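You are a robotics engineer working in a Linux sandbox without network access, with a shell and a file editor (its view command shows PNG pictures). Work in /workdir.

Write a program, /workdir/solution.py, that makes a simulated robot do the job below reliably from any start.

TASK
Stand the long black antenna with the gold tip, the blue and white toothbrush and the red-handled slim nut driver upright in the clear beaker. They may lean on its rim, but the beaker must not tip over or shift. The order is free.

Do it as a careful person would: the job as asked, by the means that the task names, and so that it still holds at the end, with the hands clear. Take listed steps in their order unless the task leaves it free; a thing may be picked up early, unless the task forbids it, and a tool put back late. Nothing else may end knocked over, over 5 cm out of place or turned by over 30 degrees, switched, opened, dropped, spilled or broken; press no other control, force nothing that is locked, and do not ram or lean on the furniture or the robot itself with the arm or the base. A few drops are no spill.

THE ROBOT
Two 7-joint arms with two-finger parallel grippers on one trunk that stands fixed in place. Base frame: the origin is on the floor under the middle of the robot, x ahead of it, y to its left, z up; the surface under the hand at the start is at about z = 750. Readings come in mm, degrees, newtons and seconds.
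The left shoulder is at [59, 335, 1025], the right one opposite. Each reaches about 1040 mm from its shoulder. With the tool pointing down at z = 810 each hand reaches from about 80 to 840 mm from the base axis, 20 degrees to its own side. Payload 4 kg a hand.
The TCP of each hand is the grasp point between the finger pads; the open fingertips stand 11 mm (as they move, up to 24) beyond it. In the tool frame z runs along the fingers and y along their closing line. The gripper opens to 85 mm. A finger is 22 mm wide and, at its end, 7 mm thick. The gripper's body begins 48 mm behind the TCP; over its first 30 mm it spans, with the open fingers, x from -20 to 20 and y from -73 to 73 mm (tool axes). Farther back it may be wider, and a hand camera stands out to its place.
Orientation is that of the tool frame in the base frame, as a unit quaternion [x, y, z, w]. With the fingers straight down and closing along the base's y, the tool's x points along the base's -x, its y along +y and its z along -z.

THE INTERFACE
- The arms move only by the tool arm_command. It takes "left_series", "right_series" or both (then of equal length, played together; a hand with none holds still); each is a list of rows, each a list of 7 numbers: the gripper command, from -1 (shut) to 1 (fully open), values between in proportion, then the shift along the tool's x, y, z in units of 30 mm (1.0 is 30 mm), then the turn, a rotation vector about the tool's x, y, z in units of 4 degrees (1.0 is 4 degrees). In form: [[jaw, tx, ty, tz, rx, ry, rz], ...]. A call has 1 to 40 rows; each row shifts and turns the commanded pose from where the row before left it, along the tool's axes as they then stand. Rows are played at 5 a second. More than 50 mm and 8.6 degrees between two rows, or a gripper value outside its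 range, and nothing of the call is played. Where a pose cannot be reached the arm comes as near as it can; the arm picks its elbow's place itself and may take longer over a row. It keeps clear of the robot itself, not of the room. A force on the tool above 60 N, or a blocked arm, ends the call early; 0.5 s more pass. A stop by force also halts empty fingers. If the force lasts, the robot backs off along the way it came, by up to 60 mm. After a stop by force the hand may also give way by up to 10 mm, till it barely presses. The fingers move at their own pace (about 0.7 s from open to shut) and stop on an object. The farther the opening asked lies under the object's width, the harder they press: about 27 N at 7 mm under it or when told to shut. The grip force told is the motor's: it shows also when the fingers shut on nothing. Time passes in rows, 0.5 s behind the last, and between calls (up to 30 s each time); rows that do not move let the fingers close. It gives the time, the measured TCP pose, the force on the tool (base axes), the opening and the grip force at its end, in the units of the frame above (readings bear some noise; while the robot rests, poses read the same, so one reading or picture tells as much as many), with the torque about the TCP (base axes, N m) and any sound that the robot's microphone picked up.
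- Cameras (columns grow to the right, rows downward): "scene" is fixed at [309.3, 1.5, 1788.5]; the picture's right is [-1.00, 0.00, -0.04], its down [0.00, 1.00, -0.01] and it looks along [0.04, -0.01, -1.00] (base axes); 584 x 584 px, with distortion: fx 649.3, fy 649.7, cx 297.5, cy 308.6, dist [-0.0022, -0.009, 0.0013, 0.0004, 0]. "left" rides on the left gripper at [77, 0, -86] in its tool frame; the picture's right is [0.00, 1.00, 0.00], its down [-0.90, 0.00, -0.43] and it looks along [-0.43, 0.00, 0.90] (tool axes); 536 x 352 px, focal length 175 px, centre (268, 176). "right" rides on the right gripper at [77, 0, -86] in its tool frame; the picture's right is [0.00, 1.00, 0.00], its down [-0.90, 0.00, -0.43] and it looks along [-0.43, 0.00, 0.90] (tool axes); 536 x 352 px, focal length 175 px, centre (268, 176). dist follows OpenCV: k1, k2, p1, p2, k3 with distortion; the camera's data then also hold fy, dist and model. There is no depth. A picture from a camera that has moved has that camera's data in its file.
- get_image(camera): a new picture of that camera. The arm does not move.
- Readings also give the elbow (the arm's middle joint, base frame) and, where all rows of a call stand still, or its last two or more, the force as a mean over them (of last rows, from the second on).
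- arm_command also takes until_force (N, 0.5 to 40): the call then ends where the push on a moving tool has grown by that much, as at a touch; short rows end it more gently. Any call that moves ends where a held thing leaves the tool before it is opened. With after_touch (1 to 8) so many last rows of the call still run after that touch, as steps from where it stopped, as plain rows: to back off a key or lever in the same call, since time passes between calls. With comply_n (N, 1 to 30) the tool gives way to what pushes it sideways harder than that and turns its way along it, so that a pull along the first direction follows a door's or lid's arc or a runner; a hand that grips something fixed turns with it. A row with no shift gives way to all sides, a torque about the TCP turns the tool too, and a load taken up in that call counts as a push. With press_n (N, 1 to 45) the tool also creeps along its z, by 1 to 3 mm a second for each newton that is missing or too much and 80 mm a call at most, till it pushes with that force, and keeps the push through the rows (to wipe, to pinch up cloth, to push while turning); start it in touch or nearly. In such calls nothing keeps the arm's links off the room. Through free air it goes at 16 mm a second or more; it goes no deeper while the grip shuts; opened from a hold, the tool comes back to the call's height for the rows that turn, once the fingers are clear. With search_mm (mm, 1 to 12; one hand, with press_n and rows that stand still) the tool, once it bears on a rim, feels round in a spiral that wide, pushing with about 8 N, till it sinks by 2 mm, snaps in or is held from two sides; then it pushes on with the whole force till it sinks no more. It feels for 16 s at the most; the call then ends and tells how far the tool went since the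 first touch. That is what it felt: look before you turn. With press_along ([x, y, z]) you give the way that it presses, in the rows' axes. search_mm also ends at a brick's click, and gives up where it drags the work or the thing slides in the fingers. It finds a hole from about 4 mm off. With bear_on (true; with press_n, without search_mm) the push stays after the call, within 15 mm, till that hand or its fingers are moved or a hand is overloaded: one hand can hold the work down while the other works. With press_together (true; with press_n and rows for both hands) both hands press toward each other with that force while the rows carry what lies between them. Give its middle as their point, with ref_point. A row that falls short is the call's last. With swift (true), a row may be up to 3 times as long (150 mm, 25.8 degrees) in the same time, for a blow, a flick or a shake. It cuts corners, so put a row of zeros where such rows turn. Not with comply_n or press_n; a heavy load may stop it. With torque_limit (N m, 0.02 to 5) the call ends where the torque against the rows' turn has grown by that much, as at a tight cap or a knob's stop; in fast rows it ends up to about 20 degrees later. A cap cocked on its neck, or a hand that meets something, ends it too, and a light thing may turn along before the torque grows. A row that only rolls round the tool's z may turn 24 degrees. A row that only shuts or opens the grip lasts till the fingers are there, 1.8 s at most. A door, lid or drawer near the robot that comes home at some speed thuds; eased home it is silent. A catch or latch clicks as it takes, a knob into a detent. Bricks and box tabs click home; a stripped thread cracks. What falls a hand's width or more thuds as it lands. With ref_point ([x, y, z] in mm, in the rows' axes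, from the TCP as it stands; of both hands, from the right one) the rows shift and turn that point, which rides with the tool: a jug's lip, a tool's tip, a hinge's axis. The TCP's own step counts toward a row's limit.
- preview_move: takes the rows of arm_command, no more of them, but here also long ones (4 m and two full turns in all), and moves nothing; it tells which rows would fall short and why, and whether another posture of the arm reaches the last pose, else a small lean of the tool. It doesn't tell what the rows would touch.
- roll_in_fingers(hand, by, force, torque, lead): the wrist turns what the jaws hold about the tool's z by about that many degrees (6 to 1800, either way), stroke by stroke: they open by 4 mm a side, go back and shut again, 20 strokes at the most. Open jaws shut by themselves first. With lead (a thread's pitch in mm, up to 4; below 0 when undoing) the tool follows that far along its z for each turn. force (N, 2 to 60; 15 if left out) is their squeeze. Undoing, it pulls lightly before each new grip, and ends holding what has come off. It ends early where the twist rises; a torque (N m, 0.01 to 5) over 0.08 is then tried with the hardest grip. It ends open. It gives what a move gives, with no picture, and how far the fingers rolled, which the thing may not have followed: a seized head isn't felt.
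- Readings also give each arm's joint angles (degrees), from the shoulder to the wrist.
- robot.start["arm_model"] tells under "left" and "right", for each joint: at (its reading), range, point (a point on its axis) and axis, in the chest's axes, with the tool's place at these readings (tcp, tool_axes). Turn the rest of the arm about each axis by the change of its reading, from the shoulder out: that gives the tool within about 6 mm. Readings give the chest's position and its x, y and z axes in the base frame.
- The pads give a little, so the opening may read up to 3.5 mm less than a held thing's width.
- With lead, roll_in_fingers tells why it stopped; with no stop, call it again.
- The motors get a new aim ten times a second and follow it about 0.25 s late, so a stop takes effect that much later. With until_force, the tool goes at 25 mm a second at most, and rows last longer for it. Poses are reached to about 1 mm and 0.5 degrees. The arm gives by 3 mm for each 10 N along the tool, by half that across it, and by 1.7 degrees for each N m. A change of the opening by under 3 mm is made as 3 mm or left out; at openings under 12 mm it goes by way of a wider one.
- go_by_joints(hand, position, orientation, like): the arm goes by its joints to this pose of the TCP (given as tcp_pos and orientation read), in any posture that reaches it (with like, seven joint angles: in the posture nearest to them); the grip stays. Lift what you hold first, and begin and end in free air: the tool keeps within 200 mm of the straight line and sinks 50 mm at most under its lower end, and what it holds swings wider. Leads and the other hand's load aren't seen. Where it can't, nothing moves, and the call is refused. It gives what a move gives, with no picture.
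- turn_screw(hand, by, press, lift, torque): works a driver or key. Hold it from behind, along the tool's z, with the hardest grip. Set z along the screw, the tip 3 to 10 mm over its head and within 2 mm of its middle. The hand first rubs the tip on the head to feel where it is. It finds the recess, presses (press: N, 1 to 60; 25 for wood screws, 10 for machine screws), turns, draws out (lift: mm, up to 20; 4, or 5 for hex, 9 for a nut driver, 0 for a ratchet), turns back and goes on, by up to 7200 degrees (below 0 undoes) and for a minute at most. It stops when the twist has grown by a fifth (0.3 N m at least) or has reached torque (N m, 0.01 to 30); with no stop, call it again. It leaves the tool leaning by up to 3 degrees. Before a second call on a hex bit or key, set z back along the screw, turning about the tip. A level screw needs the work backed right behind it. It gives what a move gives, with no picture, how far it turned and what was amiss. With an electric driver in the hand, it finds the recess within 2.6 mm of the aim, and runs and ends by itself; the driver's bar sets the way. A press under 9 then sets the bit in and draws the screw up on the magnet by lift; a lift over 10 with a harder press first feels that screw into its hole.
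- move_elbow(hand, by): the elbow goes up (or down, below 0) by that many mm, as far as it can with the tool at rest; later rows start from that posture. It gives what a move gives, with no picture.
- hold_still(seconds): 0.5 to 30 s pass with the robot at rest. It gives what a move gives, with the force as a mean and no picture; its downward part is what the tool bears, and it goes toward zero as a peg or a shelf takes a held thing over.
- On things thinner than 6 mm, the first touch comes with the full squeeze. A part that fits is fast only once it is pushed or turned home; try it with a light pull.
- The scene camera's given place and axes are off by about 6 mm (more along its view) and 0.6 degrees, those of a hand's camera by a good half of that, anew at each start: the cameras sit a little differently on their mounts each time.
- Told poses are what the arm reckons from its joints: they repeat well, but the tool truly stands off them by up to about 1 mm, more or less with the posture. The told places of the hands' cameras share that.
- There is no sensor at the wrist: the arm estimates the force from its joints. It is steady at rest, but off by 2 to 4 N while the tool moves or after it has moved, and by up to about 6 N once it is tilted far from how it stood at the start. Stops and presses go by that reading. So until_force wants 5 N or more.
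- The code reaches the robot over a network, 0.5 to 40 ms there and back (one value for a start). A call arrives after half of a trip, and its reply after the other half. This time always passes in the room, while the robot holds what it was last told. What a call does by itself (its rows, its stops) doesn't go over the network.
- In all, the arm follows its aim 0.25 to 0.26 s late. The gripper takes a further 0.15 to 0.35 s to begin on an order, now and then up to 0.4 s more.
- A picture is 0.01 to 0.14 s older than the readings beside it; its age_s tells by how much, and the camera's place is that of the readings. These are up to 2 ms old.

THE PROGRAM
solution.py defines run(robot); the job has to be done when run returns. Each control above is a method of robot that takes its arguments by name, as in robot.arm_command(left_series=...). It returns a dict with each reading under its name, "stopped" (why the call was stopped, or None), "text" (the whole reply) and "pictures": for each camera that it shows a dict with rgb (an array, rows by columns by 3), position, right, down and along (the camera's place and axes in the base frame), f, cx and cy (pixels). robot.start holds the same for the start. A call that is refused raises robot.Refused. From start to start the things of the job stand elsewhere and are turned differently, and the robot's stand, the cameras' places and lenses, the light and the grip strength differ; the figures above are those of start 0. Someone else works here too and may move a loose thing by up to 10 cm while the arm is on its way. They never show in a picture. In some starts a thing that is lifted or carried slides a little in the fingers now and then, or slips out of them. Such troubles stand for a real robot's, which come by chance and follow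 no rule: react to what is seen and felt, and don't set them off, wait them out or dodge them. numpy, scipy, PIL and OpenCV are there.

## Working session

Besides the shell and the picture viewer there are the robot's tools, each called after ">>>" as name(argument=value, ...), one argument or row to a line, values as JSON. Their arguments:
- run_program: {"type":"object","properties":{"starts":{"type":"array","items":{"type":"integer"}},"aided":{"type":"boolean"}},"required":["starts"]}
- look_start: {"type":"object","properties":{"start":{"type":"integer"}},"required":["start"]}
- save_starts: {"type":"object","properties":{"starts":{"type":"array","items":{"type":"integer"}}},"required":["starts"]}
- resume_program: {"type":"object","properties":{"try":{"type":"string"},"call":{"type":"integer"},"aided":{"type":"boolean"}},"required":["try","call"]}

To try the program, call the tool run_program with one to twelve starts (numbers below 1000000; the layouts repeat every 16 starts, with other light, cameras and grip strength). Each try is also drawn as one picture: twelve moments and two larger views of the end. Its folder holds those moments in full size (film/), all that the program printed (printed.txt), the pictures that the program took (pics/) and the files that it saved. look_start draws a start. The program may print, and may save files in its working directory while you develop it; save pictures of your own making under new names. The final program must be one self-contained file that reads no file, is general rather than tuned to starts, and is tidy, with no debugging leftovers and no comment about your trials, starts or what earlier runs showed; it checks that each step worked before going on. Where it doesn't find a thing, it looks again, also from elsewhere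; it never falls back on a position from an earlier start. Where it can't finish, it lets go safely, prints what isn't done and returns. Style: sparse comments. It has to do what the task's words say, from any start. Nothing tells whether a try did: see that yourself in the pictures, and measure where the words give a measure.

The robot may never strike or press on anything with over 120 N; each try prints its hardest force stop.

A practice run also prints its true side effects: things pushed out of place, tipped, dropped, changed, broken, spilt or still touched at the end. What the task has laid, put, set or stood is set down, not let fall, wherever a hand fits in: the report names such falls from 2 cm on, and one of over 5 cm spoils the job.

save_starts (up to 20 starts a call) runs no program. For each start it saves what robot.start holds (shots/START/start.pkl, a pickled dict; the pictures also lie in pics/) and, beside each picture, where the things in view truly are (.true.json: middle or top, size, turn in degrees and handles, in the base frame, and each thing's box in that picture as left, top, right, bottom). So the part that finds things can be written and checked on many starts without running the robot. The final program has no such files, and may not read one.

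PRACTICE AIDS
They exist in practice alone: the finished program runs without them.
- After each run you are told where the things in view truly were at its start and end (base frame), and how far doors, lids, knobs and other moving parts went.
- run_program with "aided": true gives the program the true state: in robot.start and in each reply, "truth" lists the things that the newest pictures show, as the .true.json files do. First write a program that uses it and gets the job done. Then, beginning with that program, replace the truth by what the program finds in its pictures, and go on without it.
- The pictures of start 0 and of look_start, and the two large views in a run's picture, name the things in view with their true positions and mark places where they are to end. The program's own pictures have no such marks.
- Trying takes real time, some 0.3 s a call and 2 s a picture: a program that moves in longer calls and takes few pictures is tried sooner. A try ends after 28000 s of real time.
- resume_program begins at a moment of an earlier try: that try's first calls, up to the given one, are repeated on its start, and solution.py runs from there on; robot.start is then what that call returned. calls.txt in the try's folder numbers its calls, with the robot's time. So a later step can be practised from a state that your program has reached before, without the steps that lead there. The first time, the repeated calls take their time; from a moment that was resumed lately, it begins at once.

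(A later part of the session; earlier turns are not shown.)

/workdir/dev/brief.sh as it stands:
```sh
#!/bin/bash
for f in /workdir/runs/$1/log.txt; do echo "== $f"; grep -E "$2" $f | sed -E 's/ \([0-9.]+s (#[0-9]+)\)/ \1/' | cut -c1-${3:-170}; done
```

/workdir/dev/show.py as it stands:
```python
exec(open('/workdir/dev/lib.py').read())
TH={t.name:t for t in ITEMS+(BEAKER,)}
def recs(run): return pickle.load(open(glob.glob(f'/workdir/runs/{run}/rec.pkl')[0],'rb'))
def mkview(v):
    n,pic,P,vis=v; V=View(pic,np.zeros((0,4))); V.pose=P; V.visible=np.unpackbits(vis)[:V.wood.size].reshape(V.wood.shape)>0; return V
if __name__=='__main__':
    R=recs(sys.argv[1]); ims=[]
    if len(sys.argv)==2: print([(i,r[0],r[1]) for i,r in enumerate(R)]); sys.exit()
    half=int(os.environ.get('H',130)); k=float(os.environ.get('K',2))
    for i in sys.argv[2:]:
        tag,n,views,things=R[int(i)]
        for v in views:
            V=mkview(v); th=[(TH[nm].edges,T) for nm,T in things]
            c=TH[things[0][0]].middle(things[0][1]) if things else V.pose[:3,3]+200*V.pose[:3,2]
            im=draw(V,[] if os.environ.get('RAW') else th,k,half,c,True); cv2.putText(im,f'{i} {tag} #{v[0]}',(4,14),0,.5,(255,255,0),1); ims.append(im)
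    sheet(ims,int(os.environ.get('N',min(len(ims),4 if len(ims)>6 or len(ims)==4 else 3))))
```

```bash
cd /workdir && dev/brief.sh '014_*' "PRINT|STOP.*(held|block|above)|FALSE|drag|pick |NONE|False beaker|fit_held|lower|recognise.*\((0\.[5-9]|1)|Error|File" 150
```

```text
== /workdir/runs/014_start13/log.txt
[  63] recognise nut driver [375.1 313.5 758.7] yaw-175 q0.58 e0.56 TRUE[375, 313, 759] y-175 t0 z750 #31
[  71] recognise antenna [593.8 245.7 754.5] yaw37 q0.73 e0.62 TRUE[586, 256, 755] y-143 t0 z748 #34
[  77] recognise toothbrush [589.2  42.9 754.5] yaw-180 q0.72 e0.71 TRUE[588, 42, 758] y-180 t0 z750 #36
[  92] FALSE (372, -680) nut driver 0.25 0.0 [ 391.4 -651.5  758.7]
[  92] FALSE (372, -680) antenna 0.2 0.07 [ 355.  -625.6  754.5]
[  92] FALSE (372, -680) toothbrush 0.11 0.03 [ 389.5 -648.2  754.5]
[ 100] FALSE (700, -90) nut driver 0.07 0.0 [ 761.  -273.1  758.7]
[ 100] FALSE (700, -90) antenna 0.26 0.0 [785.6 -13.3 754.5]
[ 100] FALSE (700, -90) toothbrush 0.0 0.0 [820.3 -74.2 754.5]
[ 105] FALSE (715, -338) nut driver 0.07 0.0 [ 860.5 -123.1  758.7]
[ 105] FALSE (715, -338) antenna 0.17 -0.01 [ 737.3 -292.   754.5]
[ 105] FALSE (715, -338) toothbrush 0.11 0.03 [ 777.  -325.4  754.5]
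[ 105] drag (np.float64(0.952027789358519), 'right', (np.int64(122), np.float64(0.0), np.int64(1))) [  -0. -100.    0.] #50
[ 139] pick nut driver True w5.6 z24.1 #60
[ 170] recognise nut driver [375.2 215.  758.7] yaw-176 q0.59 e0.58 TRUE[374, 214, 759] y-175 t0 z750 #76
[ 207] pick nut driver True w5.6 z24.3 #93
[ 230] fit_held nut driver wide=False q0.51 0.48 d[ 0.5 -0.   0.4] r[0.  0.4 0. ] mid[398.1 -60.1 934.4] foot[398.2 -60.1 856.4] lean0.1@-174 TRUE[398
[ 232] fit_held nut driver wide=False q0.54 0.48 d[-0.3  0.  -0.6] r[-0.  -0.6  0. ] mid[361.9   2.4 918.4] foot[361.5   3.2 840.4] lean0.7@-69 TRUE[3
[ 235] fit_held nut driver wide=False q0.51 0.51 d[-0.4 -0.   0.4] r[ 0. -0.  0.] mid[363.1   1.5 877.3] foot[363.2   1.9 799.3] lean0.3@-109 TRUE[363
[ 235] PRINT Setback: forced
[ 296] recognise nut driver [374.2 215.  758.7] yaw-175 q0.61 e0.55 TRUE[374, 214, 759] y-175 t0 z750 #140
[ 333] pick nut driver True w6.1 z24.1 #157
[ 357] fit_held nut driver wide=False q0.50 0.47 d[-0.3 -0.   0.2] r[0.  0.4 0. ] mid[397.7 -59.3 933.6] foot[398.  -59.4 855.6] lean0.2@150 TRUE[397,
[ 359] fit_held nut driver wide=False q0.52 0.50 d[-0.2 -0.  -0.6] r[-0.  -0.2 -0. ] mid[362.3   1.5 918.6] foot[362.1   2.1 840.6] lean0.4@-73 TRUE[3
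[ 363] fit_held nut driver wide=False q0.52 0.50 d[-1.  -0.  -0.4] r[ 0.  -0.3  0. ] mid[362.4   2.2 876.6] foot[362.2   2.8 798.6] lean0.4@-71 TRUE[3
[ 370] lower True foot[  0.8 -12.5   4.1] lean2.2@-93 want foot[  0.  -13.7   6.3] lean2.0@-90 F[2.0, -0.1, -0.1] #178
[ 413] drag (np.float64(0.4872859709018841), 'left', (np.int64(122), np.float64(0.0), np.int64(-1))) [-70.7 -70.7   0. ] #201
[ 460] pick antenna True w7.7 z24.5 #219
[ 476] recognise antenna [525.6 171.6 754.5] yaw34 q0.75 e0.68 TRUE[518, 184, 755] y-146 t0 z748 #228
[ 494] pick antenna True w7.2 z24.4 #237
[ 527] fit_held antenna wide=False q0.72 0.67 d[ 2.1  0.  -0.2] r[ 3.3 -0.  -0. ] mid[388.5  88.8 961.2] foot[384.4  88.6 858.2] lean1.3@6 TRUE[402, 8
[ 529] fit_held antenna wide=False q0.61 0.56 d[-1.9  0.   0.1] r[-4.4 -0.  -0. ] mid[383.8  19.1 942.4] foot[379.3  18.6 839.5] lean1.6@15 TRUE[397, 
[ 534] fit_held antenna wide=False q0.62 0.56 d[-5.3 -0.  -0.4] r[-3.  -0.3 -0. ] mid[381.7  18.4 896.3] foot[377.4  17.6 793.4] lean1.6@21 TRUE[395, 
[ 534] lower False foot[15.1  2.6 48.7] lean1.4@9 want foot[13.2  2.3  6.6] lean10.3@10 F[0.8, 0.7, -1.4] #259
[ 598] fit_held antenna wide=False q0.50 0.41 d[-0.2 -0.   1.1] r[12.1  0.1 -0. ] mid[387.5  89.7 959.2] foot[382.7  88.9 856.3] lean1.7@10 TRUE[401, 
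[ 600] fit_held antenna wide=False q0.68 0.48 d[ 0.7  0.  -0.5] r[-5.5  0.1 -0. ] mid[382.9  19.6 944.2] foot[378.9  19.2 841.2] lean1.3@5 TRUE[396, 1
[ 605] fit_held antenna wide=False q0.65 0.56 d[-3.4  0.  -0.6] r[-0.4  0.1  0. ] mid[382.5  18.5 899.5] foot[378.6  18.1 796.5] lean1.2@3 TRUE[395, 2
[ 614] lower True foot[13.   2.3  0.9] lean10.2@11 want foot[13.2  2.3  6.6] lean10.3@10 F[-0.4, 2.2, -0.9] #300
[ 658] drag (np.float64(0.4124015092644888), 'left', (np.int64(122), np.float64(0.0), np.int64(1))) [-70.7  70.7   0. ] #323
[ 693] pick toothbrush True w10.4 z24.4 #335
[ 709] recognise toothbrush [518.9 111.6 754.5] yaw-179 q0.71 e0.69 TRUE[517, 113, 758] y-179 t11 z749 #344
[ 733] pick toothbrush True w9.9 z24.5 #355
[ 754] fit_held toothbrush wide=False q0.34 0.27 d[ 1.5  0.  -0.1] r[0. 1. 0.] mid[371.1  98.4 951.7] foot[381.1  92.  857.4] lean7.2@147 TRUE[372, 10
[ 756] fit_held toothbrush wide=False q0.27 0.26 d[-1.3  0.  -0.2] r[ 0.  -0.2  0. ] mid[340.   34.1 933.8] foot[349.1  26.6 839.5] lean7.1@140 TRUE[3
[ 756] fit_held toothbrush wide=True q0.27 0.26 d[-1.3  0.  -0.2] r[ 0.  -0.2  0. ] mid[340.   34.1 933.8] foot[349.1  26.6 839.5] lean7.1@140 TRUE[34
[ 760] fit_held toothbrush wide=False q0.42 0.42 d[-0.7  0.  -0. ] r[ 0.  -0.2  0. ] mid[344.3  30.8 892.1] foot[352.7  22.8 797.9] lean7.1@136 TRUE[3
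[ 760] PRINT Setback: forced
[ 814] recognise toothbrush [518.7 112.1 754.5] yaw-180 q0.69 e0.67 TRUE[517, 113, 758] y-179 t0 z750 #396
[ 836] pick toothbrush True w8.8 z24.4 #406
[ 854] fit_held toothbrush wide=False q0.33 0.27 d[ 2.9 -0.   0.3] r[0.  0.4 0. ] mid[370.5  98.1 953. ] foot[380.1  91.3 858.7] lean7.1@145 TRUE[371,
[ 857] fit_held toothbrush wide=False q0.27 0.26 d[ 0.9 -0.  -0.2] r[-0.  -0.3  0. ] mid[340.2  35.2 936. ] foot[348.9  27.4 841.8] lean7.1@138 TRUE[3
[ 857] fit_held toothbrush wide=True q0.27 0.26 d[ 0.9 -0.  -0.2] r[-0.  -0.3  0. ] mid[340.2  35.2 936. ] foot[348.9  27.4 841.8] lean7.1@138 TRUE[34
[ 861] fit_held toothbrush wide=False q0.41 0.41 d[-0.4 -0.  -0.5] r[-0.   0.2  0. ] mid[345.1  29.5 892.9] foot[354.7  21.7 798.8] lean7.5@141 TRUE[3
[ 868] lower True foot[-2.4  3.3  2.8] lean14.7@141 want foot[-4.   3.3  6.8] lean14.4@140 F[0.2, 0.3, 1.6] #423
[ 930] PRINT All three stand in the beaker.
== /workdir/runs/014_start2/log.txt
[  39] recognise nut driver [591.   25.  758.7] yaw64 q0.66 e0.57 TRUE[592, 25, 759] y64 t0 z750 #17
[  50] recognise antenna [457.1 255.7 754.5] yaw20 q0.70 e0.56 TRUE[454, 268, 755] y-161 t0 z748 #20
[  56] recognise toothbrush [401.9  82.7 754.5] yaw76 q0.67 e0.58 TRUE[402, 83, 758] y76 t0 z750 #22
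[  72] FALSE (372, -680) nut driver 0.22 0.0 [ 395.6 -677.1  758.7]
[  72] FALSE (372, -680) antenna 0.23 0.0 [ 397.1 -651.2  754.5]
[  72] FALSE (372, -680) toothbrush 0.07 0.0 [ 262.5 -485.4  754.5]
[  80] FALSE (700, -90) nut driver 0.51 0.53 [590.5  26.  758.7]
[  80] FALSE (700, -90) antenna 0.28 0.0 [ 760.4 -153.1  754.5]
[  80] FALSE (700, -90) toothbrush 0.0 0.0 [ 808.8 -139.1  754.5]
[  85] FALSE (715, -338) nut driver 0.24 0.0 [ 891.4 -293.   758.7]
[  85] FALSE (715, -338) antenna 0.2 -0.0 [ 716.9 -327.2  754.5]
[  85] FALSE (715, -338) toothbrush 0.0 0.0 [ 924.1 -142.9  754.5]
[  85] drag (np.float64(0.47529877291978095), 'left', (np.int64(122), np.float64(0.0), np.int64(1))) [-100.    0.    0.] #37
[ 140] pick nut driver True w5.6 z23.0 #54
[ 154] recognise nut driver [491.1  25.8 758.7] yaw64 q0.68 e0.56 TRUE[492, 26, 759] y64 t0 z750 #63
[ 212] recognise nut driver [490.9  25.5 758.7] yaw64 q0.66 e0.56 TRUE[492, 26, 759] y64 t0 z750 #90
[ 212] pick nut driver False w29.7 #90
[ 252] pick nut driver True w5.9 z23.8 #107
[ 277] fit_held nut driver wide=False q0.46 0.44 d[-1.6  0.   0.4] r[ 0.  -0.2 -0. ] mid[ 457.5 -172.6  932.2] foot[ 457.1 -171.6  854.2] lean0.7@-66 
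[ 279] fit_held nut driver wide=False q0.53 0.50 d[-2.6  0.  -0. ] r[ 0.  -0.1  0. ] mid[ 433.4 -107.2  916.2] foot[ 433.  -107.1  838.2] lean0.3@-15 
[ 284] fit_held nut driver wide=False q0.53 0.51 d[-0.3 -0.  -0.3] r[0.  0.6 0. ] mid[ 433.7 -107.3  876.7] foot[ 433.8 -107.6  798.7] lean0.3@120 TRU
[ 284] PRINT Setback: forced
[ 322] drag (np.float64(0.47572256056116213), 'left', (np.int64(122), np.float64(0.0), np.int64(-1))) [ -0. -50.   0.] #139
[ 361] pick antenna True w7.3 z23.4 #156
[ 376] recognise antenna [454.4 204.4 754.5] yaw17 q0.76 e0.66 TRUE[455, 219, 755] y-163 t0 z748 #166
[ 401] pick antenna True w7.3 z23.4 #176
[ 431] fit_held antenna wide=False q0.64 0.50 d[2.  0.  0.7] r[ 1.3 -0.2 -0. ] mid[467.6 -30.2 960.8] foot[463.2 -29.4 857.9] lean1.6@-6 TRUE[481, -34
[ 433] fit_held antenna wide=False q0.66 0.53 d[-0.7  0.  -0.2] r[-7.2 -0.1 -0. ] mid[448.5 -98.7 943.2] foot[444.  -97.8 840.3] lean1.6@-4 TRUE[462, 
[ 438] fit_held antenna wide=False q0.71 0.66 d[1.7 0.  0.3] r[-1.6  0.1 -0. ] mid[447.5 -97.5 903.8] foot[442.9 -96.1 800.9] lean1.7@-16 TRUE[461, -1
[ 438] lower False foot[13.9 -3.7 49.2] lean1.7@-12 want foot[12.9 -3.5  6.6] lean10.3@-15 F[-2.5, -1.9, 5.7] #196
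[ 471] fit_held antenna wide=False q0.57 0.47 d[-3.8  0.   0.5] r[-3.9  0.3 -0. ] mid[460.6 -28.8 955. ] foot[456.1 -26.8 852.1] lean1.8@-26 TRUE[474,
[ 473] fit_held antenna wide=False q0.51 0.46 d[0.4 0.  0.1] r[-8.7 -0.1 -0. ] mid[449.1 -97.7 944.4] foot[445.3 -96.5 841.4] lean1.3@-14 TRUE[463, -1
[ 479] fit_held antenna wide=False q0.31 0.23 d[4.7 0.  0.6] r[-4.2  0.1  0. ] mid[448.1 -97.2 906.5] foot[444.1 -95.8 803.6] lean1.4@-18 TRUE[462, -9
[ 487] lower True foot[12.  -2.3  2. ] lean10.6@-15 want foot[12.9 -3.5  6.6] lean10.3@-15 F[-2.1, -1.7, 3.4] #221
[ 528] drag (np.float64(0.4223617040965294), 'left', (np.int64(122), np.float64(0.0), np.int64(1))) [  -0. -100.    0.] #243
[ 556] pick toothbrush True w10.1 z23.6 #253
[ 586] recognise toothbrush [402.5 -17.5 754.5] yaw76 q0.66 e0.55 TRUE[402, -17, 758] y77 t0 z750 #269
[ 615] pick toothbrush True w10.1 z23.4 #286
[ 642] fit_held toothbrush wide=False q0.37 0.26 d[-0.7  0.  -0.1] r[ 0.  -1.8 -0. ] mid[430.  -29.4 950.6] foot[433.5 -30.9 855.6] lean2.3@157 TRUE[4
[ 644] fit_held toothbrush wide=False q0.37 0.33 d[ 0.4 -0.  -0. ] r[ 0.  -0.7  0. ] mid[417.1 -97.2 935.7] foot[420.6 -96.7 840.8] lean2.2@-172 TRUE[
[ 647] fit_held toothbrush wide=False q0.32 0.31 d[ 0.5 -0.  -0.1] r[-0.  -0.2  0. ] mid[419.2 -97.6 895.2] foot[423.4 -96.5 800.3] lean2.6@-166 TRUE[
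[ 647] PRINT Setback: forced
[ 710] recognise toothbrush [402.6 -17.7 754.5] yaw77 q0.68 e0.60 TRUE[402, -18, 758] y77 t11 z749 #333
[ 741] pick toothbrush True w10.1 z24.0 #350
[ 773] fit_held toothbrush wide=False q0.37 0.36 d[ 0.1  0.  -0.7] r[-0.   0.3 -0. ] mid[429.2 -28.9 950.3] foot[433.2 -26.9 855.4] lean2.7@-153 TRUE[
[ 775] fit_held toothbrush wide=False q0.38 0.29 d[ 1.4 -0.  -1.4] r[ 0.1 -0.3  0. ] mid[416.9 -99.1 938.3] foot[420.6 -97.9 843.4] lean2.4@-161 TRUE[
[ 780] fit_held toothbrush wide=False q0.33 0.33 d[ 0.5 -0.   0.1] r[ 0.   0.1 -0. ] mid[418.5 -97.4 893.9] foot[422.3 -96.1 799. ] lean2.4@-161 TRUE[
[ 790] lower True foot[-3.  -0.6  3. ] lean16.5@-159 want foot[-2.9 -1.1  6.9] lean16.7@-160 F[-3.1, -2.4, 7.9] #374
[ 852] recognise nut driver [490.7  26.  758.7] yaw64 q0.66 e0.57 TRUE[493, 26, 759] y64 t0 z750 #408
[ 875] pick nut driver True w5.6 z23.3 #418
[ 900] fit_held nut driver wide=False q0.54 0.13 d[ 0.8 -0.   0.7] r[ 0.  -4.1  0. ] mid[427.4  -8.8 935.5] foot[426.6 -16.5 857.9] lean5.7@84 TRUE[42
[ 903] fit_held nut driver wide=False q0.38 0.24 d[-0.7 -0.   1.4] r[-0.  -2.9  0. ] mid[421.2 -76.4 918.9] foot[420.4 -83.  841.2] lean4.9@83 TRUE[42
[ 907] fit_held nut driver wide=False q0.35 0.32 d[2.5 0.  0.3] r[-0.  -0.2  0. ] mid[421.7 -77.6 879.2] foot[421.8 -79.8 801.3] lean1.6@90 TRUE[422, 
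[ 915] lower True foot[-6.7 12.4  2.2] lean2.0@88 want foot[-6.9 12.4  6.3] lean2.0@85 F[-2.5, -2.4, 7.9] #439
[ 965] PRINT All three stand in the beaker.
```

```bash
cd /workdir; awk -F'[][]' '$2>=150 && $2<=255' runs/014_start2/log.txt | cut -c1-150; python dev/show.py 014_start2 | tr -d "'" | cut -c1-900
```

```text
[ 154] recognise nut driver [491.1  25.8 758.7] yaw64 q0.68 e0.56 TRUE[492, 26, 759] y64 t0 z750 (0.7s #63)
[ 154] arrange {'nut driver': -70, 'antenna': 15, 'toothbrush': 160} (11.9s #63)
[ 154] plan nut driver (0.9, 'right', 118, 0, -1) (0.4s #63)
[ 188] recognise nut driver [491.7  24.5 758.7] yaw64 q0.54 e0.37 TRUE[492, 26, 759] y64 t0 z750 (0.0s #74)
[ 190] recognise nut driver [491.3  22.9 758.7] yaw63 q0.42 e0.17 TRUE[492, 26, 759] y64 t0 z750 (0.0s #76)
[ 191] recognise nut driver [492.2  25.9 758.7] yaw65 q0.31 e0.13 TRUE[492, 26, 759] y64 t0 z750 (0.0s #78)
[ 212] recognise nut driver [490.9  25.5 758.7] yaw64 q0.66 e0.56 TRUE[492, 26, 759] y64 t0 z750 (0.7s #90)
[ 212] pick nut driver False w29.7 (2.1s #90)
[ 212] arrange {'nut driver': -70, 'antenna': 15, 'toothbrush': 160} (12.3s #90)
[ 212] plan nut driver (0.9, 'right', 118, 0, -1) (0.4s #90)
[ 244] recognise nut driver [491.2  24.1 758.7] yaw64 q0.56 e0.36 TRUE[492, 26, 759] y64 t0 z750 (0.0s #101)
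[ 246] recognise nut driver [492.9  26.7 758.7] yaw64 q0.41 e0.16 TRUE[492, 26, 759] y64 t0 z750 (0.0s #103)
[ 248] recognise nut driver [493.1  27.4 758.7] yaw64 q0.34 e0.12 TRUE[492, 26, 759] y64 t0 z750 (0.0s #105)
[ 252] pick nut driver True w5.9 z23.8 (0.2s #107)
      IN antenna foot[21.  -0.9  3.3] lean4.4@-8 mid[459.1 -95.4 855.8] TRUE[472, -99, 856] y174 t90 z752 lost=[] (1.2s #243)
      IN antenna foot[18.6 -1.2  3.3] lean4.9@-11 mid[457.1 -96.6 855.8] TRUE[473, -99, 856] y172 t90 z752
      IN toothbrush foot[22.9 11.5  4.9] lean37.0@-150 mid[ 401.4 -110.3  830.8] TRUE[404, -109, 833] y-150 t55 z751 lost=[] (2.2s #396)
      IN antenna foot[19.9  0.6  3.3] lean5.0@-12 mid[458.7 -94.6 855.8] TRUE[473, -99, 856] y172 t90 z752
      IN toothbrush foot[22.2 13.8  5. ] lean37.9@-147 mid[ 401.7 -111.6  829.9] TRUE[404, -109, 833] y-149 t55 z751 lost=[] (2.9s #460)
[(0, recog, 5), (1, survey, 15), (2, recog, 17), (3, recog, 20), (4, recog, 22), (5, false, 31), (6, false, 31), (7, false, 31), (8, false, 35), (9, false, 35), (10, false, 35), (11, false, 37), (12, false, 37), (13, false, 37), (14, recog, 48), (15, recog, 50), (16, recog, 52), (17, recog, 63), (18, recog, 74), (19, recog, 76), (20, recog, 78), (21, recog, 90), (22, recog, 101), (23, recog, 103), (24, recog, 105), (25, held, 119), (26, held, 121), (27, held, 124), (28, recog, 150), (29, recog, 152), (30, recog, 154), (31, recog, 166), (32, recog, 170), (33, recog, 172), (34, recog, 174), (35, held, 191), (36, held, 193), (37, held, 196), (38, held, 213), (39, held, 215), (40, held, 218), (41, survey, 243), (42, recog, 247), (43, recog, 249), (44, recog, 251), (45, recog, 269), (46, recog, 280), (47, recog, 282), (48, recog, 284), (49, held, 299), (50, held, 301), (51, held, 303), (52, r
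```

```bash
cd /workdir && ls && wc -l dev/p*.py && cat build.sh && cat dev/p6_job.py
```

```text
build.sh
dev
pics
runs
shots
solution.py
start0
  222 dev/p1_kin.py
  111 dev/p2_models.py
  324 dev/p3_vision.py
  180 dev/p4_motion.py
  303 dev/p5_plan.py
  428 dev/p6_job.py
 1568 total
#!/bin/bash
cd /workdir
cat dev/p[0-9]_*.py > solution.py
if [ "$1" != final ]; then cat dev/z_log.py >> solution.py; fi
python -m pyflakes solution.py 2>/dev/null; python -c "import ast;ast.parse(open('solution.py').read())"


# ---------------------------------------------------------------- the job

Held = namedtuple("Held", "item hand hold grasp")


class Job:
    SWEEP = [(400, -80), (400, 220), (400, -380), (650, 200), (650, -150), (450, 480), (620, -480)]

    def __init__(self, robot):
        self.robot, self.body = robot, Body(robot)
        self.world = World(self.body)
        self.mounts = {camera: np.eye(4) for camera in HANDS + ("scene",)}
        self.finger_views = {hand: [] for hand in HANDS}
        self.held = None

    # Getting about

    def travel(self, hand, q):
        self.body.travel(hand, q, self.world.obstacles(12), self.check_grip)

    def park(self, hand):
        if np.abs(self.body.joints(hand) - self.world.parked[hand]).max() > rad(5):
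            self.travel(hand, self.world.parked[hand])

    def rise(self, hand):
        T = self.body.tool(hand)
        if T[2, 3] < TABLE + LIFT + 20 and T[2, 2] < -0.7:
            self.body.line(hand, shifted(T, (TABLE + LIFT + 25 - T[2, 3]) * UP))

    # Looking

    def look(self, camera, picture=None):
        body, hidden = self.body, []
        picture = picture or self.robot.get_image(camera=camera)["pictures"][camera]
        for hand in HANDS:
            links, gripper = body.arms[hand].spheres(body.joints(hand), gripper_spheres(min(body.width(hand), 85)))
            hidden += [gripper] if hand == camera else [links, gripper]
        view = View(picture, np.vstack(hidden), self.mounts[camera])
        if camera in HANDS and body.width(camera) > 84 and len(self.finger_views[camera]) < 8:
            self.finger_views[camera].append(view)
            mount, sharpness = fit_mount(self.finger_views[camera], body.tool(camera))
            if sharpness > 0.6:
                self.mounts[camera], view.pose = mount, view.told @ mount
        self.world.note_bare(view)
        return view

    def aim(self, hand, q):
        self.travel(hand, q)
        if self.body.opening[hand] < 85:
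            self.body.grip(hand, 85)

    def inspect(self, target, elevations=(90, 70, 55), distances=(215, 270, 340), first=None, cost=None):
        """A view of the target from a free hand, or None where neither gets there."""
        body, world = self.body, self.world
        hands = [hand for hand in HANDS if not self.held or self.held.hand != hand]
        for hand in sorted(hands, key=lambda hand: (hand != first, -body.arms[hand].side * target[1])):
            q = world.lookout(hand, target, elevations, distances, world.beside_parked(hand), cost)
            if q is not None:
                self.park(OTHER[hand])
                self.aim(hand, q)
                return self.look(hand)
        return None

    def overviews(self, views):
        if views:
            yield views
        for hand in HANDS:
            self.park(hand)
        yield [self.look(camera) for camera in self.mounts]
        for x, y in self.SWEEP:
            view = self.inspect(np.array([x, y, TABLE]), distances=(330, 280, 380))
            if view:
                yield [view]

    def recognise(self, view, thing, near=None):
        """The thing's pose if this close view shows it beyond doubt, or shows it well enough where it is expected."""
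        if near is not None:
            rating, T = rated([view], thing.edges, refit([view], thing, near, 4))
            return T if rating > 0.5 * thing.clear[0] else None
        rating, T = max(search(view, thing), key=lambda f: f[0])
        return T if rating > thing.clear[0] and evenness(view, thing, T) > thing.clear[1] else None

    def locate(self, thing, views=()):
        """The thing's pose on the table and a close view of it, from wider and wider searches."""
        dismissed = []
        for group in self.overviews(views):
            for rating, T in leads(group, thing)[:3]:
                spot = thing.middle(T)
                if rating < 0.17 or sum(norm(spot - p) < 30 for p in dismissed) > 1:
                    continue
                for _ in range(3):
                    again = any(norm(spot - p) < 30 for p in dismissed)
                    view = self.inspect(spot, (60, 75, 90)) if again else self.inspect(spot)
                    T = view and self.recognise(view, thing)
                    if T is None:
                        break
                    if norm(thing.middle(T) - spot) < 30:
                        return T, view
                    spot = thing.middle(T)
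                dismissed.append(spot)
        raise Trouble(f"the {thing.name} was not found")

    def survey(self, first):
        """Two views of the beaker and what stands in it, across each other."""
        world, views = self.world, []
        target = world.beaker[:3, 3] + (85 if world.unsure or world.standing else 45) * UP

        def cost(tools):
            way = unit((place(tools, CAMERA[None])[:, 0] - target) * (1, 1, 0))
            total = sum(4 * (way @ unit((view.pose[:3, 3] - target) * (1, 1, 0))) ** 2 for view in views)
            sights = [world.sight_cost(tools, place(world.beaker @ T, item.spheres[8::2, :3]), world.upright_things(item))
                      for item, T in world.standing.items()]
            return total + np.mean(sights or [world.sight_cost(tools, target[None], NOTHING)], 0)

        for hand in (first, OTHER[first]):
            view = self.inspect(target, (50, 62, 40), (240, 290, 350), hand, cost)
            views += [view] if view else []
        if not views:
            raise Trouble("no hand can look at the beaker")
        return views

    def find_beaker(self, views=()):
        world = self.world
        world.beaker, top = self.locate(BEAKER, views)
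        views = self.survey("right")
        world.beaker = fit_beaker([top] + views, world.beaker)
        self.check_contents(views)

    def check_beaker(self, first="right"):
        """Makes sure of where the beaker is and of what stands in it."""
        world = self.world
        views = self.survey(first)
        rating, T = rated(views, BEAKER.edges, fit_beaker(views, world.beaker))
        if rating < BEAKER_SEEN:
            return self.find_beaker(views)
        world.beaker = T if norm(T - world.beaker) > 3 else (T + world.beaker) / 2
        self.check_contents(views)

    def check_contents(self, views):
        """Finds each item that was let go over the beaker in it, or notes it as lost."""
        world = self.world
        upright = [view.for_upright() for view in views]
        for item, T in world.standing.items():
            world.standing[item] = fit_standing(upright, item, world.beaker, T)[1]
        for item in (item for item in ITEMS if item in world.standing or item in world.lost):
            rest = [view.without(grown(world.upright_things(but=item), 1)) for view in upright]
            guesses = [world.standing.pop(item), None] if item in world.standing else [None]
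            rating, T = max((fit_standing(rest, item, world.beaker, guess) for guess in guesses), key=lambda f: f[0])
            if stands_out(views, item, world.beaker @ T, rating):
                world.standing[item] = T
                world.lost.discard(item)
            else:
                world.lost.add(item)
        world.unsure = False

    # Taking an item

    def holding(self):
        item, hand = self.held[:2]
        return 2 < self.body.width(hand) < 2 * item.profile[:, 3].max() + 3

    def check_grip(self):
        if self.held and not self.holding():
            raise Trouble(f"the {self.held.item.name} is not in the fingers")

    def set_hold(self, hold):
        self.held = self.held._replace(hold=hold)
        self.body.load[self.held.hand] = grown(place_spheres(hold, self.held.item.spheres[::2]), 3)

    def let_go(self, *spreads):
        item, hand = self.held[:2]
        self.body.grip(hand, *(self.body.width(hand) + np.array(spreads)))
        self.held, self.body.load[hand] = None, NOTHING

    def pick(self, item, plan):
        """Closes the fingers on the lying item; False where it turns out to lie elsewhere."""
        body, world, hand = self.body, self.world, plan.hand
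        self.park(OTHER[hand])
        body.grip(hand, item.width(plan.settings[0]) + SPREAD)
        self.travel(hand, plan.joints)
        for height, tolerance in ((35, 15), (10, 6), (None, 4)):
            view, expected = self.look(hand), world.lying.pop(item)
            T = self.recognise(view, item, expected)
            if T is None or item.apart(T, expected) > tolerance:
                self.rise(hand)
                world.lying[item] = self.locate(item, [self.look(hand)])[0]
                return False
            world.lying[item] = T = T if height else expected
            G = grasp_pose(item, T, *plan.settings)
            if height and (body.line(hand, shifted(G, height * UP), 15) or body.miss(hand, shifted(G, height * UP)) > 4):
                raise Trouble(f"the {hand} hand did not get down to the {item.name}")
        if body.line(hand, shifted(G, -1.5 * UP), step=1.5, until_force=6):
            body.line(hand, shifted(body.tool(hand), 0.5 * UP))
        del world.lying[item]
        if body.tool(hand)[2, 3] > G[2, 3] + 4:
            raise Trouble(f"the fingers landed on something beside the {item.name}")
        body.grip(hand, 0)
        G = body.tool(hand)
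        hold = inverse(G) @ T
        self.held = Held(item, hand, None, G)
        self.set_hold(shifted(hold, -EY * place(hold, item.centre([plan.settings[0]]))[0, 1]))
        self.check_grip()
        return True

    def lift(self):
        _, hand, _, G = self.held
        self.body.line(hand, shifted(G, 15 * UP), step=6)
        self.check_grip()
        self.rise(hand)
        self.check_grip()

    def drag(self, by):
        item, hand, _, G = self.held
        for goal, step in ((2.5 * UP, 2), (by + 2.5 * UP, 5), (by + 0.5 * UP, 2)):
            if self.body.line(hand, shifted(G, goal), step, until_force=10):
                break
        self.let_go(SPREAD)
        self.rise(hand)
        self.world.lying[item] = self.locate(item, [self.look(hand)])[0]

    def put_back(self):
        """Lays the held item down where it was taken."""
        item, hand, _, G = self.held
        body, world = self.body, self.world
        path = shifted(G, np.array([[LIFT + 60], [LIFT], [0]]) * UP)
        way = body.choose(hand, path[None], np.zeros(1), world.obstacles(), gripper_spheres(8), world.beside_parked(hand))
        if not way:
            raise Trouble(f"no way to lay the {item.name} down")
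        self.park(OTHER[hand])
        self.travel(hand, way[2][0])
        body.line(hand, shifted(G, 12 * UP), step=5, until_force=12)
        body.line(hand, G, step=1.5, until_force=8)
        self.let_go(SPREAD)

    # Standing it in the beaker

    def watch(self, track, joints, eyes_tried):
        """Brings the free hand's camera to where it sees the held item and the beaker from the side."""
        item, hand, hold, _ = self.held
        body, world = self.body, self.world
        holder = np.vstack([body.other(OTHER[hand], q) for q in joints])
        stages = np.array([body.tool(hand) @ hold, track[0], track[2]])
        points, holders = place(stages, item.spheres[::2, :3]), stages @ inverse(hold)
        hidden = [grown(np.vstack([place_spheres(T, gripper_spheres(8)), world.upright_things()]), 4) for T in holders]
        target = points.mean((0, 1)) - 45 * UP

        def cost(tools):
            eyes = place(tools, CAMERA[None])[:, 0]
            askew = 1 - np.abs(unit((eyes - target) * (1, 1, 0)) @ holders[1, :3, 1])
            sight = np.mean([world.sight_cost(tools, *stage) for stage in zip(points, hidden)], 0)
            return sight + 2 * askew + sum(norm(eyes - eye, axis=1) < 100 for eye in eyes_tried)

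        q = world.lookout(OTHER[hand], target, (40, 28, 52), (280, 330, 390), holder, cost)
        if q is None:
            raise Trouble(f"the {OTHER[hand]} hand cannot look at the {item.name}")
        self.aim(OTHER[hand], q)
        eyes_tried.append(place(body.tool(OTHER[hand]), CAMERA[None])[0])

    def check_hold(self, outside):
        """Updates how the item sits in the fingers and where the beaker is; False where either is in doubt."""
        item, hand, hold, _ = self.held
        body, world = self.body, self.world
        self.check_grip()
        view, expected = self.look(OTHER[hand]), body.tool(hand) @ hold
        rating, beaker = rated([view], BEAKER.edges, fit_beaker([view], world.beaker, 2))
        if rating < BEAKER_SEEN or norm(beaker - world.beaker) > 6:
            world.unsure = True
            return False
        view = view.trued(BEAKER.middle(beaker), BEAKER.middle(world.beaker))
        things = world.upright_things()
        in_front = (things[:, :2] - item.middle(expected)[:2]) @ unit(view.pose[:2, 3] - world.beaker[:2, 3]) > 0
        views = [view.for_upright().without(things[in_front])]
        pivot = item.centre(place(inverse(hold), UP[None] * (fingertip(8.0) - item.rest))[0, 0])
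        rating, T = fit_held(views, item, expected, pivot)
        if outside and rating < 1.5 * UPRIGHT_SEEN:
            found = fit_held(views, item, expected, pivot, wide=True)
            rating, T = found if found[0] > rating + 0.08 else (rating, T)
        if rating > max(rated(views, item.edges, expected)[0] + (0.03 if outside else 0.08), UPRIGHT_SEEN):
            self.set_hold(inverse(body.tool(hand)) @ T)
        return rating > UPRIGHT_SEEN or not outside

    def approach(self, eyes_tried):
        """Brings the held item beside the beaker and looks it over; its track into the beaker, or None."""
        item, hand, hold, _ = self.held
        body, world = self.body, self.world
        slots = world.slots(item)
        way = world.insertion(item, hand, hold, slots, body.joints(hand), world.beside_parked(hand))
        if not way:
            raise Trouble(f"no way into the beaker for the {item.name}")
        self.park(OTHER[hand])
        self.travel(hand, way[2][0])
        self.watch(*way[1:], eyes_tried)
        if not self.check_hold(outside=True):
            return None
        way = world.insertion(item, hand, self.held.hold, slots, body.joints(hand), body.other(hand), body.tool(hand))
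        return way and inverse(world.beaker) @ way[1]

    def bring(self, T, step, **options):
        """Moves the held item's foot straight to a pose in the beaker's frame; True where it got there."""
        _, hand, hold, _ = self.held
        goal = self.world.beaker @ T @ inverse(hold)
        stopped = self.body.line(hand, goal, step, step / 2 + 0.5, hold[:3, 3], **options)
        self.check_grip()
        return not stopped and self.body.miss(hand, goal) < 4

    def in_beaker_frame(self):
        return inverse(self.world.beaker) @ self.body.tool(self.held.hand) @ self.held.hold

    def lower(self, track):
        """Follows the track down to the beaker's floor; False where something is amiss on the way."""
        item = self.held.item
        for T, step, options in ((track[0], 20, {}), (track[2], 4, {"until_force": 8})):
            if not self.bring(T, step, **options) or not self.check_hold(outside=not options):
                return False
            error = item.apart(self.in_beaker_frame(), T)
            if error > 20 or (error > 2 and not self.bring(T, 4)):
                return False
        if not self.bring(track[4], 4, until_force=8) or not self.bring(track[5], 2):
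            return False
        if not self.bring(shifted(track[5], -HOVER * UP - 1.5 * track[5, :3, 0]), 0.8, until_force=5):
            self.bring(shifted(self.in_beaker_frame(), 0.4 * UP), 1)
        return True

    def back_out(self):
        T = self.in_beaker_frame()
        if norm(T[:2, 3]) < RIM_OUTER + 25 and T[2, 3] < RIM_Z + 30 and T[2, 0] > 0.7:
            self.bring(shifted(T, T[:3, 0] * (RIM_Z + 35 - T[2, 3]) / T[2, 0]), 8)

    def insert(self):
        item, hand = self.held[:2]
        body, world, eyes_tried = self.body, self.world, []
        for _ in range(4):
            track = self.approach(eyes_tried)
            if track is not None and self.lower(track):
                break
            self.back_out()
            if world.unsure or world.standing:
                self.check_beaker()
        else:
            raise Trouble(f"the {item.name} did not get into the beaker")
        world.standing[item], world.unsure = shifted(track[5], -HOVER * UP), True
        self.let_go(4, 9, RELEASE)
        body.line(hand, body.tool(hand) @ pose(np.eye(3), -RETREAT * UP), step=10)
        self.check_beaker(OTHER[hand])

    # The whole job

    def stand(self, item):
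        world = self.world
        if item not in world.lying:
            world.lying[item] = self.locate(item)[0]
            world.lost.discard(item)
        if len(world.lying) > 1:
            world.arrange()
        plan = world.plan(item, world.slots(item), world.grasps(item))
        plan, by = (plan, None) if plan else world.drag(item)
        if not plan:
            del world.lying[item]
            raise Trouble(f"no way to take the {item.name}")
        try:
            if not self.pick(item, plan):
                return
            if by is None:
                self.lift()
                self.insert()
            else:
                self.drag(by)
        except (Trouble, self.robot.Refused):
            world.tried.append((item, plan.hand, plan.settings))
            raise

    def free_hands(self):
        """Gets both hands empty and into free air."""
        if self.held and self.holding():
            self.back_out()
            self.rise(self.held.hand)
            self.put_back()
        elif self.held:
            self.world.lost.add(self.held.item)
            self.world.unsure = True
            self.let_go(RELEASE)
        for hand in HANDS:
            self.rise(hand)

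    def attempt(self, step, *arguments):
        try:
            step(*arguments)
        except (Trouble, self.robot.Refused) as why:
            print(f"Setback: {why}")
            return False
        return True

    def take_stock(self, views):
        world = self.world
        if world.beaker is None:
            self.find_beaker(views)
        for item in ITEMS:
            if item not in world.lying and item not in world.standing:
                world.lying[item] = self.locate(item, views)[0]

    def advance(self, item):
        self.free_hands()
        if self.world.beaker is None:
            self.find_beaker()
        elif self.world.unsure:
            self.check_beaker()
        if item not in self.world.standing:
            self.stand(item)

    def work(self):
        world, tries = self.world, dict.fromkeys(ITEMS, 0)
        self.attempt(self.take_stock, [self.look(name, self.robot.start["pictures"][name]) for name in self.mounts])
        while todo := [item for item in ITEMS if (item not in world.standing or world.unsure) and tries[item] < 9]:
            item = min(todo, key=lambda item: (item in world.standing, tries[item] // 3))
            tries[item] += 1
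            self.attempt(self.advance, item)
        self.attempt(self.free_hands)
        for hand in HANDS:
            self.attempt(self.park, hand)
        missing = [item.name for item in ITEMS if item not in world.standing]
        print("Not done, not seen standing in the beaker: " + ", ".join(missing) if missing else
              "All three stand in the beaker.")


def run(robot):
    Job(robot).work()
```

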